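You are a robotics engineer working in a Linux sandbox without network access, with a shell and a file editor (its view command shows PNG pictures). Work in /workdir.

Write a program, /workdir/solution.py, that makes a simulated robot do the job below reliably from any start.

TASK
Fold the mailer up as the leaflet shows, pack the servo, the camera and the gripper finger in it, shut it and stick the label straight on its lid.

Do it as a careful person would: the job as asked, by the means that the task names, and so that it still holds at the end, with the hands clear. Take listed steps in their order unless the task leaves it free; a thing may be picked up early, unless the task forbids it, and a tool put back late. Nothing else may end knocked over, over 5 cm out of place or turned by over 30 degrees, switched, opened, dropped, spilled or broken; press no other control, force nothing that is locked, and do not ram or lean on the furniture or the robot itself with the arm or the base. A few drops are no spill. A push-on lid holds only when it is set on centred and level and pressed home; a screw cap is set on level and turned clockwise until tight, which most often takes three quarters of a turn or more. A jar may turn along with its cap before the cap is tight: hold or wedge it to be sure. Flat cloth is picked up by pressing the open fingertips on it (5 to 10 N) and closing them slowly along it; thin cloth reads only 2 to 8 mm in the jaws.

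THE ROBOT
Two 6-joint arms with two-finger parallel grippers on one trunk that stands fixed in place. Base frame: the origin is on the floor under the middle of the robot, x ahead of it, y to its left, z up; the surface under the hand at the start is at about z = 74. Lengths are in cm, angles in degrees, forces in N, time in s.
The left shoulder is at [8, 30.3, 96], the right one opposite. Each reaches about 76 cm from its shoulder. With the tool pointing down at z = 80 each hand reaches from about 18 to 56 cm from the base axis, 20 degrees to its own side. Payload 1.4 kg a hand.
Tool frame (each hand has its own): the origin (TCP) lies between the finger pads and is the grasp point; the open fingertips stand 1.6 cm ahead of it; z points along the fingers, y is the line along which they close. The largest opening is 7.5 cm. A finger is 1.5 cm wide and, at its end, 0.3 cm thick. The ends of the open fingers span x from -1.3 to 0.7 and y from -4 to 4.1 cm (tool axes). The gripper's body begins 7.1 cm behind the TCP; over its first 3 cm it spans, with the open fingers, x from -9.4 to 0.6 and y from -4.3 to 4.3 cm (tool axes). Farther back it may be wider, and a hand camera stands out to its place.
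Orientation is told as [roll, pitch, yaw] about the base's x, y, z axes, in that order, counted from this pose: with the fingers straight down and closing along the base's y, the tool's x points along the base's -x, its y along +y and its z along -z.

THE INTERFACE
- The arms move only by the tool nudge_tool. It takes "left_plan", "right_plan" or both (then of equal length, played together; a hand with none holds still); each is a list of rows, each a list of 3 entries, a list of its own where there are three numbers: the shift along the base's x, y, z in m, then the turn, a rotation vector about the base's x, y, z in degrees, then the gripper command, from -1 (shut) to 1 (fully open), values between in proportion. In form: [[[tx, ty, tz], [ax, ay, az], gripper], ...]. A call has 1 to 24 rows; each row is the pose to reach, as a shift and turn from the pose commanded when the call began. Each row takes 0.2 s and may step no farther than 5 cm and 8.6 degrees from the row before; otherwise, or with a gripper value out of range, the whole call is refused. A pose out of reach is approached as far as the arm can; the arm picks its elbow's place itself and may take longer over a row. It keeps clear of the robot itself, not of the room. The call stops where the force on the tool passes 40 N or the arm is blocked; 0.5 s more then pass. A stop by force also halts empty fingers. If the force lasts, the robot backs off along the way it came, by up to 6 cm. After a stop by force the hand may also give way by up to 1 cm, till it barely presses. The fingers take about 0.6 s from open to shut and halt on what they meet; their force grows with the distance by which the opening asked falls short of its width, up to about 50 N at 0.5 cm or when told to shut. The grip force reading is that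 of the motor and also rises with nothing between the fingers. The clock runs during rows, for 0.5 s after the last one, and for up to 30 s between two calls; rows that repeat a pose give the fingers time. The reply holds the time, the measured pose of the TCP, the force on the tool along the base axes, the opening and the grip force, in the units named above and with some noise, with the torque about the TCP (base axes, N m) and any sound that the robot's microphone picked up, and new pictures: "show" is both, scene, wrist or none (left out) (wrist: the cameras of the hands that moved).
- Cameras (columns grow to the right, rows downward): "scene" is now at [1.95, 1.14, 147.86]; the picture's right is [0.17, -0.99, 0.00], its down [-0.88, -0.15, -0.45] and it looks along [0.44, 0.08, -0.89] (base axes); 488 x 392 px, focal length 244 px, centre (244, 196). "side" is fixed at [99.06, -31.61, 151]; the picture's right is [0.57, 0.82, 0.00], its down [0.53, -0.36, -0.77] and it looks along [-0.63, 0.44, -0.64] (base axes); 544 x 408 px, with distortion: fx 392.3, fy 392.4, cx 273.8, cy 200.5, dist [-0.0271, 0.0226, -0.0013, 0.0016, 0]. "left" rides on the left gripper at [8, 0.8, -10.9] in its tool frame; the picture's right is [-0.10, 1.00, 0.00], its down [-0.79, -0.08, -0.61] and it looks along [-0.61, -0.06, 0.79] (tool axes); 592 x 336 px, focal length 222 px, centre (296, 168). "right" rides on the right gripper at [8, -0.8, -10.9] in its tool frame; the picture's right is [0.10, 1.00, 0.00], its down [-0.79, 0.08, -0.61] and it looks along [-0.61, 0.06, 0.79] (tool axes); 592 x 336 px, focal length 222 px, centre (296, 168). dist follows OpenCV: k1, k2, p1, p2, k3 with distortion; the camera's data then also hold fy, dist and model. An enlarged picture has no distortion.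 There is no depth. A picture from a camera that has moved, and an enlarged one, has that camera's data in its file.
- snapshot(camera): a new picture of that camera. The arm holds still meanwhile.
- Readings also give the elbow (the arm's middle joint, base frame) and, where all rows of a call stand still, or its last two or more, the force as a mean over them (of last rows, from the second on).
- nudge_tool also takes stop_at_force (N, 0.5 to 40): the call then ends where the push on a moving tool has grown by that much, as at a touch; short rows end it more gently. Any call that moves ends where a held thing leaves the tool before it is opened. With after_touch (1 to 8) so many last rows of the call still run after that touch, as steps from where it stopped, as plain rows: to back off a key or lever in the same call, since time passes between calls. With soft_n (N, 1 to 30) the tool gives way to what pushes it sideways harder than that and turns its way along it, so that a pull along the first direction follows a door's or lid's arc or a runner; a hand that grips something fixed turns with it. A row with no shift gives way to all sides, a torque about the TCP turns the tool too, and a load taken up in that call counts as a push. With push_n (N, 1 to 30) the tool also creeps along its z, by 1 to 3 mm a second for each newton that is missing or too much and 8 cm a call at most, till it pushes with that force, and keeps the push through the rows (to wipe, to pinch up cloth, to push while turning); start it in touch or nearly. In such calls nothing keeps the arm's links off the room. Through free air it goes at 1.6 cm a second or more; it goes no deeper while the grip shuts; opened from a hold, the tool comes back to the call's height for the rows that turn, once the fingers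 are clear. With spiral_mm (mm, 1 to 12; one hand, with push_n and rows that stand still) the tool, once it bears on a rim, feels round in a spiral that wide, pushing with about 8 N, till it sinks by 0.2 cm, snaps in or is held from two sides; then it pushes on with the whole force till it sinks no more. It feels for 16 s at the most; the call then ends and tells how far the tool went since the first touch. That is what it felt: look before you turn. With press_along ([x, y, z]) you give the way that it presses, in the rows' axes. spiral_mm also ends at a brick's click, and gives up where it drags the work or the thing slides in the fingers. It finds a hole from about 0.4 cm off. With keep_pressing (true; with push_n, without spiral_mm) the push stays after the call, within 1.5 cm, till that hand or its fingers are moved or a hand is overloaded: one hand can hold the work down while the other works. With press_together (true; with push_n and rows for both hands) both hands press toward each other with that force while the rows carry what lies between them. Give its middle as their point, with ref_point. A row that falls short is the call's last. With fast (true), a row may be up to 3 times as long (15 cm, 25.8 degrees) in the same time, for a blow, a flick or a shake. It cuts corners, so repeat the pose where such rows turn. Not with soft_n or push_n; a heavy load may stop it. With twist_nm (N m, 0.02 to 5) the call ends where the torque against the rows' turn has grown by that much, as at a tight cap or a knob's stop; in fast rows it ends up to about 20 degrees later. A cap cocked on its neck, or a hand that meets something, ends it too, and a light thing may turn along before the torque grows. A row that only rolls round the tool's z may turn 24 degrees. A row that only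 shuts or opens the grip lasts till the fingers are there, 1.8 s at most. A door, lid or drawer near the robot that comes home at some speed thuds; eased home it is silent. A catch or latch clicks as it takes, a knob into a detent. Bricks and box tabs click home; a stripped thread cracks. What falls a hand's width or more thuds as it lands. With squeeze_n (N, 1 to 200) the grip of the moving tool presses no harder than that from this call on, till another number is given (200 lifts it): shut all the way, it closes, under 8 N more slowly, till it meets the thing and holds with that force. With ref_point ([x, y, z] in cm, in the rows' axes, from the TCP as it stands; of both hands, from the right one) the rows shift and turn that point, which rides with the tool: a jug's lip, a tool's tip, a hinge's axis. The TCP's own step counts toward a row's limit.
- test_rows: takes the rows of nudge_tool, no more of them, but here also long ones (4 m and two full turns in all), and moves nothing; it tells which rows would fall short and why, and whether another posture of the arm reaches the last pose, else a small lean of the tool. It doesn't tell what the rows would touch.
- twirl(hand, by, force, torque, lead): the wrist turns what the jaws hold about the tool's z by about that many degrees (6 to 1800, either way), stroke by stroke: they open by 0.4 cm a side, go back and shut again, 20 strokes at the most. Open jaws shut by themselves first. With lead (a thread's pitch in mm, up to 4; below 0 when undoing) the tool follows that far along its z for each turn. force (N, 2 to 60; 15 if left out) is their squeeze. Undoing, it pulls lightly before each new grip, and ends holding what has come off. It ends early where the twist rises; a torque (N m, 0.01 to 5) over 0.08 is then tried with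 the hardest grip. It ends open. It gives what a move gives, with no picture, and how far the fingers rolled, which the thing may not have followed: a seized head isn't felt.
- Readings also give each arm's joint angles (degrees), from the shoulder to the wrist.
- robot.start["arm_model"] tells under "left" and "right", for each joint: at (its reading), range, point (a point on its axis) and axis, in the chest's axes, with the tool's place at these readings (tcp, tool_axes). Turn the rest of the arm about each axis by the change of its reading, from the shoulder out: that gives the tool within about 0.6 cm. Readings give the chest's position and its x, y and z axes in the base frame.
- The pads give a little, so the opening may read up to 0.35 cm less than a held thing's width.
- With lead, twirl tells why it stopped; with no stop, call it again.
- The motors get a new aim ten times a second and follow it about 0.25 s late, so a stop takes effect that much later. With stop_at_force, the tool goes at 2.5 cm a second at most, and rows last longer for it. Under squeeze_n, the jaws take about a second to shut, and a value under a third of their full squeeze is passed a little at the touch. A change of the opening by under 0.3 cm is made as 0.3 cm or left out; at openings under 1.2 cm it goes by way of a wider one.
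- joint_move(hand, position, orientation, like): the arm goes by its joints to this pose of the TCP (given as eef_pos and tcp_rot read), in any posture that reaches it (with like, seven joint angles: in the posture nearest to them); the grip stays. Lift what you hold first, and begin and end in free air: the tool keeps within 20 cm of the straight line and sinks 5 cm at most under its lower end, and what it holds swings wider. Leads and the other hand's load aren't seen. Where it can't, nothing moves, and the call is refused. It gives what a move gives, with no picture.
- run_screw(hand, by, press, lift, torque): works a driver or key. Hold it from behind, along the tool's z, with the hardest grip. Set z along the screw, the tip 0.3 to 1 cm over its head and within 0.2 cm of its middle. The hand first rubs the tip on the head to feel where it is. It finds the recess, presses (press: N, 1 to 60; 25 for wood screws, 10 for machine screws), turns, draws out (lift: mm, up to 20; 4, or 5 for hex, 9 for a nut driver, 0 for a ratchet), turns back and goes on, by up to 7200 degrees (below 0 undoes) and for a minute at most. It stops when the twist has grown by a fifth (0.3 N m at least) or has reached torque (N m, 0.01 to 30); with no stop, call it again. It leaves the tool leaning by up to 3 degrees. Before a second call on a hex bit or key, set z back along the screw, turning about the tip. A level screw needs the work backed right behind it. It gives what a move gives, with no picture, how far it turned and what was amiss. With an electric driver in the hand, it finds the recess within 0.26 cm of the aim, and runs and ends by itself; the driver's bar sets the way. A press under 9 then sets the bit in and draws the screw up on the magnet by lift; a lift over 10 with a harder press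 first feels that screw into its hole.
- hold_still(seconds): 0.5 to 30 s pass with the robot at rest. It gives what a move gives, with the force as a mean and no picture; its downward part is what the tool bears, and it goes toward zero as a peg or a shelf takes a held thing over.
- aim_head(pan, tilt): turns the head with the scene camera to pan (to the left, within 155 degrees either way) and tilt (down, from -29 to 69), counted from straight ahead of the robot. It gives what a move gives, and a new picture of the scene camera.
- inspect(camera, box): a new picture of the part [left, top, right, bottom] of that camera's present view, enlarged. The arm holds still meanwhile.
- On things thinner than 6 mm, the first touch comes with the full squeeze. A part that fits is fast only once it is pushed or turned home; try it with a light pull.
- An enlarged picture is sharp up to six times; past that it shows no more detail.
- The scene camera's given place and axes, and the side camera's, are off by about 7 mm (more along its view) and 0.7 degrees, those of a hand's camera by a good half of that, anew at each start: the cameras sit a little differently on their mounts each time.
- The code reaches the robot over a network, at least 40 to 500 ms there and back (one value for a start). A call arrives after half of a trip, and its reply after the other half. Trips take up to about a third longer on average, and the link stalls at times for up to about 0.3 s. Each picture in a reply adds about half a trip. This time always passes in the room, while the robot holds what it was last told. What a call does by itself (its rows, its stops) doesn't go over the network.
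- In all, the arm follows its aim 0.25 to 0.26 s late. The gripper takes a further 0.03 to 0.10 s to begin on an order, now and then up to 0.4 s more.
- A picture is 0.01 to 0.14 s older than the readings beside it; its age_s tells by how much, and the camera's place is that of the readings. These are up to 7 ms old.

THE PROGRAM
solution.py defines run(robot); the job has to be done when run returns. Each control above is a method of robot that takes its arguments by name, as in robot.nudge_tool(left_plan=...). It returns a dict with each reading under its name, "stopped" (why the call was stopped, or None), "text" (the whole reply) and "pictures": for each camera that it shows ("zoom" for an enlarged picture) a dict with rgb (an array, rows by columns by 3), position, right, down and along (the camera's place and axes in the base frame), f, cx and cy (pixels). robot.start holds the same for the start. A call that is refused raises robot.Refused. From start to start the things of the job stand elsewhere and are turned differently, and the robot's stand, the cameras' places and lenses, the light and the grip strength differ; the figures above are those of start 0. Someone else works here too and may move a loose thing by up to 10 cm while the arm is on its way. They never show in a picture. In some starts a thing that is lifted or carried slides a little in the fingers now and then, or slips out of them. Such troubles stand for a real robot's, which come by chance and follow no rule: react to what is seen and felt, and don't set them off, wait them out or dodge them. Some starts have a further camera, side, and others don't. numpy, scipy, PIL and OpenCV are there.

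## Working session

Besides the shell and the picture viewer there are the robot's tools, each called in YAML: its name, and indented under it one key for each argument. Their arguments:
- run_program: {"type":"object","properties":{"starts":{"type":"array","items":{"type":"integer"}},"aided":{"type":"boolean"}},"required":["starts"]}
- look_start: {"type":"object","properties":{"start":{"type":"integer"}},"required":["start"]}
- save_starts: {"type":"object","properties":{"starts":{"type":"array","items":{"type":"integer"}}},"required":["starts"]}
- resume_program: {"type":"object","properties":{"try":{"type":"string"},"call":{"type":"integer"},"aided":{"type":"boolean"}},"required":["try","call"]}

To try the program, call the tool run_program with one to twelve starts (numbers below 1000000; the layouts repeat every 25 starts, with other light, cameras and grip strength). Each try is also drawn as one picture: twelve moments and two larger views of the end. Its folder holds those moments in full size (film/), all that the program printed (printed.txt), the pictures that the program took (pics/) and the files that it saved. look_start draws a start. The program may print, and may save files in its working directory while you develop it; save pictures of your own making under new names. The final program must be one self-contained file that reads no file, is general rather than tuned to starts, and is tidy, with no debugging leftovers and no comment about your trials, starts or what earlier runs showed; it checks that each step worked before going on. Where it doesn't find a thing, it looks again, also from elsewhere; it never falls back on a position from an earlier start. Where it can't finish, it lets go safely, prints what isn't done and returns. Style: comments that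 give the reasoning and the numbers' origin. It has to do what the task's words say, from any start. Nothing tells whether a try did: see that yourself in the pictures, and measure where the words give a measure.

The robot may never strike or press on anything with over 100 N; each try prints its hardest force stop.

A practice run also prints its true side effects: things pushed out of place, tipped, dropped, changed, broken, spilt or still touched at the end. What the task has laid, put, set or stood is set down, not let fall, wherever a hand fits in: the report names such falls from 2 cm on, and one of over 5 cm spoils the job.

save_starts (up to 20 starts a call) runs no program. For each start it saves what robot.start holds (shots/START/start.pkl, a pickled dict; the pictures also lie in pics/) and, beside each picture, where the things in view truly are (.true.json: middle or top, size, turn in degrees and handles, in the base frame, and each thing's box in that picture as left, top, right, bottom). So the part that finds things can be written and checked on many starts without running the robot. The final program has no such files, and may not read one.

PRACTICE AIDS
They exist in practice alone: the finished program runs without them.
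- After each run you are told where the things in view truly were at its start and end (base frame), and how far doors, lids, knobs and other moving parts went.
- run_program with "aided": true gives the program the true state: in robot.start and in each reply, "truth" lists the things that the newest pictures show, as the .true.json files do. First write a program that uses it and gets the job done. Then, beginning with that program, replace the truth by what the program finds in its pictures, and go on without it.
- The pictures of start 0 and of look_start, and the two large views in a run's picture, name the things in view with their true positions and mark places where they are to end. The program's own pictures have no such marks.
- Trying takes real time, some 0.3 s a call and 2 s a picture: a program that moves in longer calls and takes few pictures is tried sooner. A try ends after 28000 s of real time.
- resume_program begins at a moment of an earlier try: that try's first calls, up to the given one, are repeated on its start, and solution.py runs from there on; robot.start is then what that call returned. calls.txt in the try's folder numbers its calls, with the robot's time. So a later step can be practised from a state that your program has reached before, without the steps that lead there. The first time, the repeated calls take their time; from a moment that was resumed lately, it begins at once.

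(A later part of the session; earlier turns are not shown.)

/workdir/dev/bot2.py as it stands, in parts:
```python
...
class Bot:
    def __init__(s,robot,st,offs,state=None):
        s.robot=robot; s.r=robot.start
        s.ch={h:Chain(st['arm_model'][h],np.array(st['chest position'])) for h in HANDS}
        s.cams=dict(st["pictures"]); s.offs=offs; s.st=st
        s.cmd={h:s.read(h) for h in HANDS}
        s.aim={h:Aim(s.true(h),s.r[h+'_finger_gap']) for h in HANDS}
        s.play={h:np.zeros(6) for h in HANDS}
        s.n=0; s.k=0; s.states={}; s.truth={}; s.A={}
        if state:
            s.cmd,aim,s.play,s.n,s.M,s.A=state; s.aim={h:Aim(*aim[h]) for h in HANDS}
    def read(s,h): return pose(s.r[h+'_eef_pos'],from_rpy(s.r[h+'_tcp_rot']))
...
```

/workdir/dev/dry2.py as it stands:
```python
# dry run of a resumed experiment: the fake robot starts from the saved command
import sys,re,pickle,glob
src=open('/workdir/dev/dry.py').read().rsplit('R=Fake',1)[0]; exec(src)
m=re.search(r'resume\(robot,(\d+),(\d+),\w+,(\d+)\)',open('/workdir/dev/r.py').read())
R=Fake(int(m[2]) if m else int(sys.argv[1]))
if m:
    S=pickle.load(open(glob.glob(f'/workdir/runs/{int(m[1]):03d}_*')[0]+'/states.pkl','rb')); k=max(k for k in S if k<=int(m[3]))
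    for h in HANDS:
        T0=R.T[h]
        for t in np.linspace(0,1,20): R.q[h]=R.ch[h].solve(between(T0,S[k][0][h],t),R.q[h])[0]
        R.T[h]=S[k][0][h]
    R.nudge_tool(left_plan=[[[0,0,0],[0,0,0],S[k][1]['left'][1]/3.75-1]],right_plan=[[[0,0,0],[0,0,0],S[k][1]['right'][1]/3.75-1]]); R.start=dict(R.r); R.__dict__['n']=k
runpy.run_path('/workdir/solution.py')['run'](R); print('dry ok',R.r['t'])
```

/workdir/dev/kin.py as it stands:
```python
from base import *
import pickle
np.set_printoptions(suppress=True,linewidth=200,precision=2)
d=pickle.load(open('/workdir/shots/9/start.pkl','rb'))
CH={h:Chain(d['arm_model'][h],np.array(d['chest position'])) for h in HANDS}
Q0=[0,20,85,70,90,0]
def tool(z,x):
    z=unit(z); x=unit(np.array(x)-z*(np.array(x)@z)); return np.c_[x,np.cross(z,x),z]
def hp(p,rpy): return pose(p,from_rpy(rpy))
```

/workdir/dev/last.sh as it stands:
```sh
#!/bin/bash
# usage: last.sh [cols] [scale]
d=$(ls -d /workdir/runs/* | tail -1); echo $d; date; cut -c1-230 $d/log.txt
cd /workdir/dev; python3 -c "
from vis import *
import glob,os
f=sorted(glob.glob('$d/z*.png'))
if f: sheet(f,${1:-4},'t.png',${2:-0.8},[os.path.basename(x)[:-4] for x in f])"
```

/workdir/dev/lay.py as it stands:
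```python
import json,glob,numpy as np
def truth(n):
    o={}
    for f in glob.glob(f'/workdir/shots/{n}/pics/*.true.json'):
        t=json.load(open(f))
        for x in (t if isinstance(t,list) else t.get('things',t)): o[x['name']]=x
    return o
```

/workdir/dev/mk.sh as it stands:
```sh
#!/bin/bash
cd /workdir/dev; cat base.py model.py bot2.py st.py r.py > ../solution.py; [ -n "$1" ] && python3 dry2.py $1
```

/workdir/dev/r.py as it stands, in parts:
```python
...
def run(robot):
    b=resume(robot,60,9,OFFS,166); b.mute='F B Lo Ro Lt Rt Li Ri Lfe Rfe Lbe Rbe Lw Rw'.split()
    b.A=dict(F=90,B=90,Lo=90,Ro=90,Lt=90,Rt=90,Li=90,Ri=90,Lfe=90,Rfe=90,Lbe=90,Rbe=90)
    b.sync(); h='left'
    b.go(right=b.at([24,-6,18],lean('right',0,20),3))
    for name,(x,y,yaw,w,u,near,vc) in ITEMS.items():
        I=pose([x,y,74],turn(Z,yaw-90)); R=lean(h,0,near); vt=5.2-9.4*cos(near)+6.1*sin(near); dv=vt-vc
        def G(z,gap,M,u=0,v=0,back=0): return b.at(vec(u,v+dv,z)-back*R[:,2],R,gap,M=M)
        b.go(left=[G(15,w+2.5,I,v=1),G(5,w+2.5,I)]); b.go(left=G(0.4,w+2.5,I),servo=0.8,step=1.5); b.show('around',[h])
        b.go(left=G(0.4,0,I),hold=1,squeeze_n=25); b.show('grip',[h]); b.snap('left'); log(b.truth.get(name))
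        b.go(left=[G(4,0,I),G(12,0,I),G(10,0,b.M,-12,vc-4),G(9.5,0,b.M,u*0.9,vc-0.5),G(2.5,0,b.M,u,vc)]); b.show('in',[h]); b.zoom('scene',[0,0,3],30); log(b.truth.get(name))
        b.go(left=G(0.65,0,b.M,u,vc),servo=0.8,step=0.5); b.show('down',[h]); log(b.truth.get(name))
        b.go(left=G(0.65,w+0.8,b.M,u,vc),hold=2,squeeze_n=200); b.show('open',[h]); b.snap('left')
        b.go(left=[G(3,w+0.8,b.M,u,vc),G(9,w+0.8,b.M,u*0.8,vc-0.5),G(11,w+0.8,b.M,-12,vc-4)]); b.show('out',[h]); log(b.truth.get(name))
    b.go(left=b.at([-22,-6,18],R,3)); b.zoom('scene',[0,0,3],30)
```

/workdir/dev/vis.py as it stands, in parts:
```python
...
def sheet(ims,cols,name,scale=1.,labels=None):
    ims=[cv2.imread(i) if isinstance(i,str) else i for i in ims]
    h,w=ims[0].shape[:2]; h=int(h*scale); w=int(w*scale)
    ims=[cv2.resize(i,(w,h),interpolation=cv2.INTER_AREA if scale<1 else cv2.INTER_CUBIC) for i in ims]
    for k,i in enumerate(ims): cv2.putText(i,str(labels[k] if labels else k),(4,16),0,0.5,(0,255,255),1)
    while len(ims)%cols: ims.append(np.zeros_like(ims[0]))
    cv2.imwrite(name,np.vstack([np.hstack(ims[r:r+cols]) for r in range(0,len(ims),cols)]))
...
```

resume_program:
  try: "060_start9"
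  call: 166
  aided: true

```text
start 9: the program crashed; ended at 299 s after 6 calls; force stops 0; side effects: none; picture: runs/061_start9/film.png
truly, at the start (base frame, cm): mailer middle [41.5, -2.2, 74.1], turned -100.0 degrees; servo middle [28.5, 40.4, 74.9], turned 28.0 degrees; mailer inside top [41.9, -2.3, 74.3], turned -100.0 degrees; camera middle [27.8, 25.1, 74.9], turned 112.0 degrees; gripper finger middle [45.3, 44.8, 74.9], turned 16.0 degrees; label middle [33.0, -38.2, 81.5], turned -105.0 degrees; mailer left front ear middle [34.4, 11.6, 74.1], turned to -0.0 degrees (shut 90.0, open 0.0); label feeder middle [37.1, -39.3, 77.7], turned -105.0 degrees; mailer left inner wall middle [45.2, 18.1, 74.1], turned to 0.0 degrees (shut 90.0, open 0.0); mailer left wall top middle [44.5, 14.5, 74.1], turned to 0.0 degrees (shut 90.0, open 0.0); mailer left outer wall middle [43.9, 10.8, 74.1], turned to 0.0 degrees (shut 90.0, open 0.0); mailer front wall middle [32.1, -0.5, 74.1], turned to 0.0 degrees (shut 90.0, open 0.0); mailer left back ear middle [53.0, 8.2, 74.1], turned to 0.0 degrees (shut 90.0, open 0.0); mailer right inner wall middle [37.8, -22.5, 74.1], turned to 0.0 degrees (shut 90.0, open 0.0); mailer right wall top middle [38.5, -18.9, 74.1], turned to 0.0 degrees (shut 90.0, open 0.0); mailer back wall middle [50.9, -3.9, 74.1], turned to -0.0 degrees (shut 90.0, open 0.0)
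truly, at the end (base frame, cm): mailer middle [39.0, -0.4, 74.1], turned -89.0 degrees; servo middle [28.5, 40.4, 74.9], turned 28.0 degrees; mailer inside top [39.4, -0.4, 74.3], turned -89.0 degrees; camera middle [27.8, 25.1, 74.9], turned 112.0 degrees; gripper finger middle [45.3, 44.8, 74.9], turned 16.0 degrees; label middle [33.0, -38.2, 81.5], turned -105.0 degrees; mailer left wall top middle [38.8, 9.2, 80.9], turned to 90.5 degrees (shut 90.0, open 0.0); mailer left lid wing middle [45.0, 11.0, 87.0], turned to 0.3 degrees (shut 90.0, open 0.0); mailer left outer wall middle [38.8, 9.5, 77.6], turned to 89.6 degrees (shut 90.0, open 0.0); mailer left inner wall middle [38.8, 8.8, 77.6], turned to 88.9 degrees (shut 90.0, open 0.0); mailer left back ear middle [42.2, 9.2, 77.4], turned to 89.5 degrees (shut 90.0, open 0.0); label feeder middle [37.1, -39.3, 77.7], turned -105.0 degrees; mailer lid middle [45.2, -0.2, 86.9], turned to -1.0 degrees (shut 90.0, open 0.0); mailer front wall middle [32.8, -0.5, 77.5], turned to 89.2 degrees (shut 90.0, open 0.0); mailer tuck flap middle [45.3, -0.2, 96.0], turned to -0.0 degrees (shut 90.0, open 0.0); mailer back wall middle [45.1, -0.2, 77.6], turned to 90.2 degrees (shut 90.0, open 0.0)
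truly, parts that move: mailer left front ear turns from 90 (shut) to 0 (open) degrees: -0 at the start, -0 to 89.5 on the way, 89.5 at the end; mailer left inner wall turns from 90 (shut) to 0 (open) degrees: 0 at the start, 0 to 88.9 on the way, 88.9 at the end; mailer left wall top turns from 90 (shut) to 0 (open) degrees: 0 at the start, 0 to 90.5 on the way, 90.5 at the end; mailer left outer wall turns from 90 (shut) to 0 (open) degrees: 0 at the start, 0 to 89.6 on the way, 89.6 at the end; mailer front wall turns from 90 (shut) to 0 (open) degrees: 0 at the start, 0 to 89.2 on the way, 89.2 at the end; mailer left back ear turns from 90 (shut) to 0 (open) degrees: 0 at the start, 0 to 89.5 on the way, 89.5 at the end; mailer right inner wall turns from 90 (shut) to 0 (open) degrees: 0 at the start, 0 to 92.7 on the way, 92.7 at the end; mailer right wall top turns from 90 (shut) to 0 (open) degrees: 0 at the start, 0 to 86.7 on the way, 86.7 at the end
Traceback (most recent call last):
  File "solution.py", line 499, in run
    b.go(left=[G(4,0,I),G(12,0,I),G(10,0,b.M,-12,vc-4),G(9.5,0,b.M,u*0.9,vc-0.5),G(2.5,0,b.M,u,vc)]); b.show('in',[h]); b.zoom('scene',[0,0,3],30); log(b.truth.get(name))
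    ~~~~^^^^^^^^^^^^^^^^^^^^^^^^^^^^^^^^^^^^^^^^^^^^^^^^^^^^^^^^^^^^^^^^^^^^^^^^^^^^^^^^^^^^^^^^^^^^
  File "solution.py", line 228, in go
    s.save(); raise RuntimeError('stopped')
              ^^^^^^^^^^^^^^^^^^^^^^^^^^^^^
RuntimeError: stopped
```

```bash
cd /workdir; dev/last.sh 4 0.7
```

```text
/workdir/runs/061_start9
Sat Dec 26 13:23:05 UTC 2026
169 around  l[-51.1 -11.4   4.4] e[-10.8  -0.2   4. ] F[-1.  0. -0.] g6.73 lid=-1 M=[39.0, -0.4, 74.1],-89.0,0
170 grip  l[-52.4 -12.3   5.4] e[-12.2  -1.1   5. ] F[-0.  1. -1.] g3.74 lid=-1 M=[39.0, -0.4, 74.1],-89.0,0
{'name': 'servo', 'centre': [28.5, 40.4, 74.9], 'size': [5.4, 4.2, 1.8], 'yaw': 28.0, 'tilt': 0, 'foot_top_z': [74.0, 75.8]}
   # 172 ['left hand out of reach, approached as far as the arm can: row 17 (row 17: joint 4 at its end (1 is at the shoulder); short by 1.9 cm and 0.0 degrees)']
   stopped None
```

View /workdir/dev/t.png

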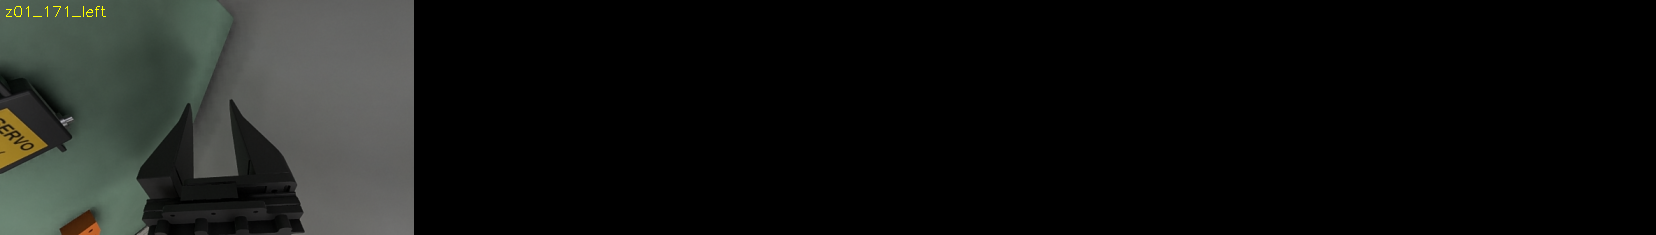

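```bash
cd /workdir; tail -8 runs/061*/calls.txt | cut -c1-400; python3 -c "
import pickle
st=pickle.load(open('shots/9/start.pkl','rb'))
print(st.keys()); print(st['text'][:3000]); print(st['arm_model']['left'])"
```

```text
165 284.5 s inspect
166 284.8 s inspect
167 287.4 s nudge_tool
168 291.7 s nudge_tool
169 293.2 s nudge_tool
170 294.9 s nudge_tool
171 295.0 s snapshot
172 299.3 s nudge_tool
dict_keys(['stopped', 'text', 't', 'left_eef_pos', 'left_tcp_rot', 'left_ft_force', 'left_wrist_torque', 'left_finger_gap', 'left_grip_force', 'left_joint angles', 'left_elbow', 'right_eef_pos', 'right_tcp_rot', 'right_ft_force', 'right_wrist_torque', 'right_finger_gap', 'right_grip_force', 'right_joint angles', 'right_elbow', 'chest position', 'chest axes', 'head pan, tilt', 'pictures', 'arm_model'])
t: 0.0
left_eef_pos: [33.24, 21.04, 95.52]
left_tcp_rot: [-0.2, 0.4, 0.0]
left_ft_force: [-0.4, -0.2, -0.2]
left_wrist_torque: [0.0, 0.01, -0.02]
left_finger_gap: 7.5
left_grip_force: 0.0
left_joint angles: [15.7, 12.9, 0.0, 95.9, 71.6, 89.7, 15.6]
left_elbow: [13.62, 27.9, 121.72]
right_eef_pos: [29.57, -40.97, 99.93]
right_tcp_rot: [-0.7, 0.2, -0.1]
right_ft_force: [0.4, 0.0, 0.0]
right_wrist_torque: [-0.04, 0.01, 0.01]
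right_finger_gap: 7.5
right_grip_force: 0.0
right_joint angles: [-21.0, 6.3, 0.0, 93.7, 80.0, 90.8, -20.8]
right_elbow: [10.5, -31.7, 122.2]
chest position: [0.02, -0.01, 96.0]
chest axes: [[1.0, -0.0004, 0.0], [0.0004, 1.0, 0.0], [0.0, 0.0, 1.0]]
head pan, tilt: [-1.9, 64.7]
{'at': [15.66, 12.88, 0.0, 95.92, 71.56, 89.73, 15.64], 'range': [[-148.0, 173.0], [-88.0, 118.0], [0.0, 0.0], [2.0, 175.0], [-88.0, 88.0], [2.0, 178.0], [-118.0, 118.0]], 'point': [[6.0, 30.0, -4.09], [7.93, 29.46, 0.0], [7.93, 29.46, 0.0], [13.59, 27.87, 25.74], [37.79, 21.09, 23.52], [41.54, 20.04, 16.1], [37.72, 21.09, 12.59]], 'axis': [[0.0, 0.0, -1.0], [0.2699, 0.9629, 0.0], [0.0, 0.0, 0.0], [0.2699, 0.9629, 0.0], [0.2699, 0.9629, 0.0], [0.9629, -0.2699, -0.0063], [0.0074, 0.0028, 1.0]], 'slides': [False, False, False, False, False, False, False], 'tcp': [33.22, 21.06, -0.48], 'tool_axes': [[-1.0, 0.0004, 0.0074], [0.0004, 1.0, -0.0028], [-0.0074, -0.0028, -1.0]]}
```

View /workdir/runs/061_start9/film.png

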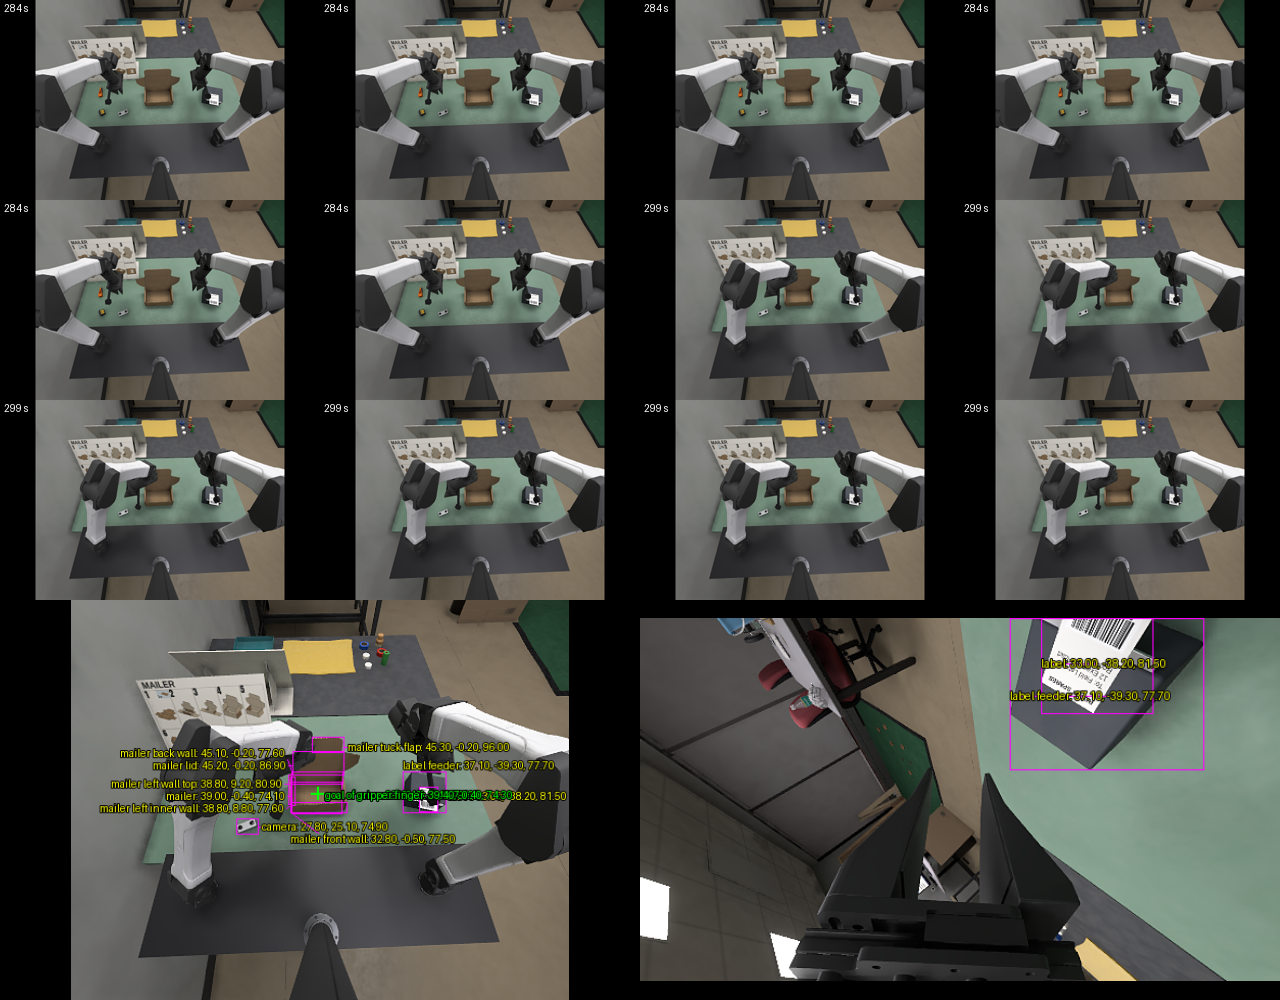

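```bash
cd /workdir; sed -i 's/s.cmd,aim,s.play,s.n,s.M,s.A=state;/import copy; s.cmd,aim,s.play,s.n,s.M,s.A=copy.deepcopy(state);/' dev/bot2.py; sed -i 's/resume(robot,60,9/resume(robot,50,9/' dev/r.py; dev/mk.sh
```

```text
(no output)
```

resume_program:
  try: "060_start9"
  call: 166
  aided: true

```text
start 9: the program crashed; ended at 291 s after 3 calls; force stops 0; side effects: none; picture: runs/062_start9/film.png
truly, at the start (base frame, cm): mailer middle [41.5, -2.2, 74.1], turned -100.0 degrees; servo middle [28.5, 40.4, 74.9], turned 28.0 degrees; mailer inside top [41.9, -2.3, 74.3], turned -100.0 degrees; camera middle [27.8, 25.1, 74.9], turned 112.0 degrees; gripper finger middle [45.3, 44.8, 74.9], turned 16.0 degrees; label middle [33.0, -38.2, 81.5], turned -105.0 degrees; mailer left front ear middle [34.4, 11.6, 74.1], turned to -0.0 degrees (shut 90.0, open 0.0); label feeder middle [37.1, -39.3, 77.7], turned -105.0 degrees; mailer left inner wall middle [45.2, 18.1, 74.1], turned to 0.0 degrees (shut 90.0, open 0.0); mailer left wall top middle [44.5, 14.5, 74.1], turned to 0.0 degrees (shut 90.0, open 0.0); mailer left outer wall middle [43.9, 10.8, 74.1], turned to 0.0 degrees (shut 90.0, open 0.0); mailer front wall middle [32.1, -0.5, 74.1], turned to 0.0 degrees (shut 90.0, open 0.0); mailer left back ear middle [53.0, 8.2, 74.1], turned to 0.0 degrees (shut 90.0, open 0.0); mailer right inner wall middle [37.8, -22.5, 74.1], turned to 0.0 degrees (shut 90.0, open 0.0); mailer right wall top middle [38.5, -18.9, 74.1], turned to 0.0 degrees (shut 90.0, open 0.0); mailer back wall middle [50.9, -3.9, 74.1], turned to -0.0 degrees (shut 90.0, open 0.0)
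truly, at the end (base frame, cm): mailer middle [39.0, -0.4, 74.1], turned -89.0 degrees; servo middle [28.5, 40.4, 74.9], turned 28.0 degrees; mailer inside top [39.4, -0.4, 74.3], turned -89.0 degrees; camera middle [27.8, 25.1, 74.9], turned 112.0 degrees; gripper finger middle [45.3, 44.8, 74.9], turned 16.0 degrees; label middle [33.0, -38.2, 81.5], turned -105.0 degrees; mailer right lid wing middle [45.4, -11.5, 87.0], turned to -1.3 degrees (shut 90.0, open 0.0); mailer right wall top middle [39.1, -9.9, 81.0], turned to 86.7 degrees (shut 90.0, open 0.0); mailer right front ear middle [35.7, -9.9, 77.5], turned to 89.6 degrees (shut 90.0, open 0.0); mailer right outer wall middle [39.1, -10.2, 77.6], turned to 89.6 degrees (shut 90.0, open 0.0); label feeder middle [37.1, -39.3, 77.7], turned -105.0 degrees; mailer right inner wall middle [39.1, -9.5, 77.6], turned to 92.7 degrees (shut 90.0, open 0.0); mailer right back ear middle [42.5, -9.8, 77.4], turned to 89.5 degrees (shut 90.0, open 0.0); mailer tuck flap middle [45.3, -0.2, 96.0], turned to -0.0 degrees (shut 90.0, open 0.0); mailer lid middle [45.2, -0.2, 86.9], turned to -1.0 degrees (shut 90.0, open 0.0); mailer front wall middle [32.8, -0.5, 77.5], turned to 89.2 degrees (shut 90.0, open 0.0)
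truly, parts that move: mailer left front ear turns from 90 (shut) to 0 (open) degrees: -0 at the start, -0 to 89.5 on the way, 89.5 at the end; mailer left inner wall turns from 90 (shut) to 0 (open) degrees: 0 at the start, 0 to 88.9 on the way, 88.9 at the end; mailer left wall top turns from 90 (shut) to 0 (open) degrees: 0 at the start, 0 to 90.5 on the way, 90.5 at the end; mailer left outer wall turns from 90 (shut) to 0 (open) degrees: 0 at the start, 0 to 89.6 on the way, 89.6 at the end; mailer front wall turns from 90 (shut) to 0 (open) degrees: 0 at the start, 0 to 89.2 on the way, 89.2 at the end; mailer left back ear turns from 90 (shut) to 0 (open) degrees: 0 at the start, 0 to 89.5 on the way, 89.5 at the end; mailer right inner wall turns from 90 (shut) to 0 (open) degrees: 0 at the start, 0 to 92.7 on the way, 92.7 at the end; mailer right wall top turns from 90 (shut) to 0 (open) degrees: 0 at the start, 0 to 86.7 on the way, 86.7 at the end
Traceback (most recent call last):
  File "solution.py", line 497, in run
    b.go(left=[G(15,w+2.5,I,v=1),G(5,w+2.5,I)]); b.go(left=G(0.4,w+2.5,I),servo=0.8,step=1.5); b.show('around',[h])
                                                 ~~~~^^^^^^^^^^^^^^^^^^^^^^^^^^^^^^^^^^^^^^^^
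  File "solution.py", line 228, in go
    s.save(); raise RuntimeError('stopped')
              ^^^^^^^^^^^^^^^^^^^^^^^^^^^^^
RuntimeError: stopped
```

```bash
cd /workdir; dev/last.sh 4 0.7
```

```text
/workdir/runs/062_start9
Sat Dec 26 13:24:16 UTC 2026
   # 169 ["left hand out of reach, approached as far as the arm can: row 4 (row 4: the arm would meet the robot's body; short by 0.7 cm and 0.0 degrees)"]
   stopped None
```

View /workdir/dev/t.png

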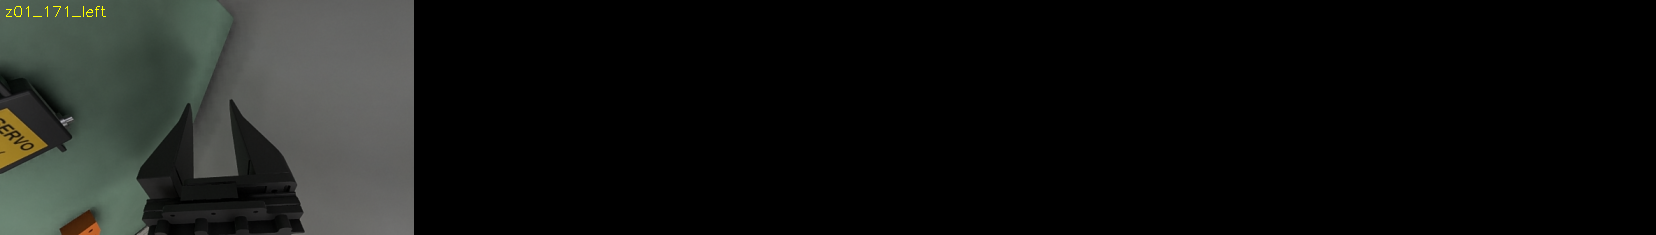

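```bash
cd /workdir/dev; python3 - <<'E'
import pickle,numpy as np,cv2
from lay import truth
from vis import sheet
ims=[]
for n in range(25):
    st=pickle.load(open(f'/workdir/shots/{n}/start.pkl','rb')); t=truth(n)
    P=st['pictures']
    print(n,' '.join(f"{k}:{p['rgb'].shape[1]}x{p['rgb'].shape[0]},f{p['f']:.0f}{'D' if 'dist' in p else ''}" for k,p in P.items()),np.round(P['scene']['position']),t['mailer']['centre'][2],t['mailer']['size'],t.get('label',{}).get('centre'),t.get('label',{}).get('yaw'),st['chest position'])
    ims.append(P['scene']['rgb'][:,:,::-1].copy())
sheet(ims,5,'t.png',0.75)
print(P['left'].keys())
E
python3 a2.py | grep rms
```

```text
0 scene:488x392,f244 right:592x336,f222 left:592x336,f222 side:544x408,f392D [  2.   1. 148.] 74.1 [19.6, 12.3, 0.3] [41.7, -27.7, 81.5] -99.0 [0.01, -0.01, 96.0]
1 scene:488x392,f202 right:592x336,f222 left:592x336,f222 side:544x408,f417D [  2.   0. 148.] 74.1 [19.6, 12.3, 0.3] [35.0, -35.0, 81.5] -111.0 [0.01, -0.02, 96.01]
2 scene:488x392,f200 right:592x336,f222 left:592x336,f222 side:544x408,f371D [  3.   0. 149.] 74.1 [19.6, 12.3, 0.3] [65.7, -31.1, 81.5] -82.0 [-0.02, 0.0, 96.01]
3 scene:488x392,f207 right:592x336,f222 left:592x336,f222 side:544x408,f441D [  2.   0. 148.] 74.1 [19.6, 12.3, 0.3] [54.6, -33.5, 81.5] -64.0 [-0.0, 0.01, 96.0]
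4 scene:488x392,f237 right:592x336,f222 left:592x336,f222 side:544x408,f373D [  2.  -0. 148.] 74.1 [19.6, 12.3, 0.3] [53.2, -42.4, 81.5] -105.0 [0.01, -0.0, 96.0]
5 scene:488x392,f251 right:592x336,f222 left:592x336,f222 side:544x408,f322D [  2.   0. 148.] 74.1 [19.6, 12.3, 0.3] [39.1, -31.7, 81.5] -76.0 [0.01, 0.01, 96.0]
6 scene:488x392,f187 right:592x336,f222 left:592x336,f222 side:544x408,f533D [  2.  -1. 148.] 74.1 [19.6, 12.3, 0.3] [46.0, -45.5, 81.5] -68.0 [-0.0, -0.0, 96.01]
7 scene:488x392,f185 right:592x336,f222 left:592x336,f222 side:544x408,f473D [  1.  -1. 147.] 74.1 [19.6, 12.3, 0.3] [43.8, -38.1, 81.5] -123.0 [-0.01, -0.0, 96.02]
8 scene:488x392,f184 right:592x336,f222 left:592x336,f222 side:544x408,f441D [  2.  -0. 148.] 74.1 [19.6, 12.3, 0.3] [54.9, -36.8, 81.5] -113.0 [-0.0, 0.03, 96.01]
9 scene:488x392,f209 right:592x336,f222 left:592x336,f222 side:544x408,f429D [  2.  -0. 148.] 74.1 [19.6, 12.3, 0.3] [33.0, -38.2, 81.5] -105.0 [0.02, -0.01, 96.0]
10 scene:488x392,f214 right:592x336,f222 left:592x336,f222 side:544x408,f407D [  2.   1. 148.] 74.1 [19.6, 12.3, 0.3] [28.5, -27.2, 81.5] -120.0 [0.0, 0.02, 96.01]
11 scene:488x392,f243 right:592x336,f222 left:592x336,f222 side:544x408,f384D [  1.  -2. 147.] 74.1 [19.6, 12.3, 0.3] [37.0, -49.2, 81.5] -83.0 [-0.0, 0.01, 95.99]
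12 scene:488x392,f244 right:592x336,f222 left:592x336,f222 side:544x408,f447D [  2.  -0. 148.] 74.1 [19.6, 12.3, 0.3] [54.2, -39.6, 81.5] -71.0 [-0.01, 0.02, 96.0]
13 scene:488x392,f220 right:592x336,f222 left:592x336,f222 side:544x408,f433D [  2.  -1. 148.] 74.1 [19.6, 12.3, 0.3] [36.9, -34.7, 81.5] -128.0 [-0.01, -0.01, 96.01]
14 scene:488x392,f251 right:592x336,f222 left:592x336,f222 side:544x408,f363D [  2.   1. 148.] 74.1 [19.6, 12.3, 0.3] [60.9, -36.9, 81.5] -127.0 [-0.0, 0.0, 96.01]
15 scene:488x392,f226 right:592x336,f222 left:592x336,f222 side:544x408,f402D [  2.  -0. 148.] 74.1 [19.6, 12.3, 0.3] [57.3, -42.2, 81.5] -78.0 [0.01, -0.01, 96.01]
16 scene:488x392,f242 right:592x336,f222 left:592x336,f222 side:544x408,f538D [  3.   0. 148.] 74.1 [19.6, 12.3, 0.3] [56.3, -36.9, 81.5] -120.0 [-0.01, 0.02, 95.99]
17 scene:488x392,f246 right:592x336,f222 left:592x336,f222 side:544x408,f371D [  2.  -1. 148.] 74.1 [19.6, 12.3, 0.3] [43.3, -46.0, 81.5] -120.0 [0.0, -0.0, 95.99]
18 scene:488x392,f192 right:592x336,f222 left:592x336,f222 side:544x408,f384D [  2.  -1. 148.] 74.1 [19.6, 12.3, 0.3] [36.3, -40.7, 81.5] -119.0 [-0.01, -0.01, 96.0]
19 scene:488x392,f210 right:592x336,f222 left:592x336,f222 side:544x408,f538D [  3.  -1. 149.] 74.1 [19.6, 12.3, 0.3] [50.8, -32.7, 81.5] -81.0 [0.0, -0.01, 96.01]
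20 scene:488x392,f208 right:592x336,f222 left:592x336,f222 side:544x408,f538D [  2.   0. 148.] 74.1 [19.6, 12.3, 0.3] [51.3, -36.5, 81.5] -79.0 [-0.0, -0.01, 96.0]
21 scene:488x392,f239 right:592x336,f222 left:592x336,f222 side:544x408,f388D [  2.  -1. 148.] 74.1 [19.6, 12.3, 0.3] [40.0, -48.2, 81.5] -77.0 [-0.01, -0.0, 96.01]
22 scene:488x392,f210 right:592x336,f222 left:592x336,f222 side:544x408,f414D [  2.   1. 148.] 74.1 [19.6, 12.3, 0.3] [48.4, -27.1, 81.5] -126.0 [0.01, 0.0, 96.01]
23 scene:488x392,f218 right:592x336,f222 left:592x336,f222 side:544x408,f447D [  3.   1. 149.] 74.1 [19.6, 12.3, 0.3] [39.7, -29.2, 81.5] -92.0 [0.0, -0.0, 96.0]
24 scene:488x392,f182 right:592x336,f222 left:592x336,f222 side:544x408,f502D [  1.  -1. 147.] 74.1 [19.6, 12.3, 0.3] [53.7, -38.6, 81.5] -93.0 [-0.02, 0.01, 96.0]
dict_keys(['position', 'right', 'down', 'along', 'f', 'cx', 'cy', 'age_s', 'rgb'])
left 0 [ 0.82 -0.67  1.67 -2.29  1.29  0.36 -0.39 -0.4  -0.54 -0.7   0.13  0.2   0.    0.    0.    0.    0.    0.    0.    0.    0.    0.    0.    0.  ] rms [0.09 0.13 0.16] [0.35 0.39 0.19]
left 1 [ 0.79 -3.04  2.2  -2.31  1.17  0.33 -0.41 -0.58 -0.31 -0.7   0.22  0.27  0.    0.16 -0.06  0.76  1.97  0.01  0.    0.    0.    0.    0.    0.  ] rms [0.08 0.13 0.12] [0.39 0.28 0.21]
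left 2 [ 0.79 -2.41  2.01 -2.6   1.19  0.34 -0.41 -0.55 -0.34 -0.65  0.22  0.27 -0.    0.16 -0.1   0.25  2.3   0.01 -0.   -0.6   0.5   0.33 -0.15  0.12] rms [0.07 0.13 0.11] [0.39 0.24 0.2 ]
right 0 [-0.67  0.52 -0.3   0.51 -0.91 -4.87  0.23  0.06  0.85  0.58 -0.32 -0.38  0.    0.    0.    0.    0.    0.    0.    0.    0.    0.    0.    0.  ] rms [0.11 0.16 0.12] [0.18 0.23 0.18]
right 1 [-0.62  1.66 -0.83  0.61 -0.8  -4.83  0.2   0.02  0.81  0.57 -0.27 -0.33  0.   -0.08  0.    0.9  -1.58 -0.01  0.    0.    0.    0.    0.    0.  ] rms [0.08 0.14 0.1 ] [0.24 0.2  0.2 ]
right 2 [-0.63  1.31 -0.51  0.52 -0.79 -4.83  0.2   0.03  0.8   0.58 -0.28 -0.34 -0.   -0.07 -0.03  0.74 -0.77 -0.01 -0.    0.33 -0.13  0.11 -0.23 -0.26] rms [0.08 0.13 0.1 ] [0.25 0.19 0.2 ]
```

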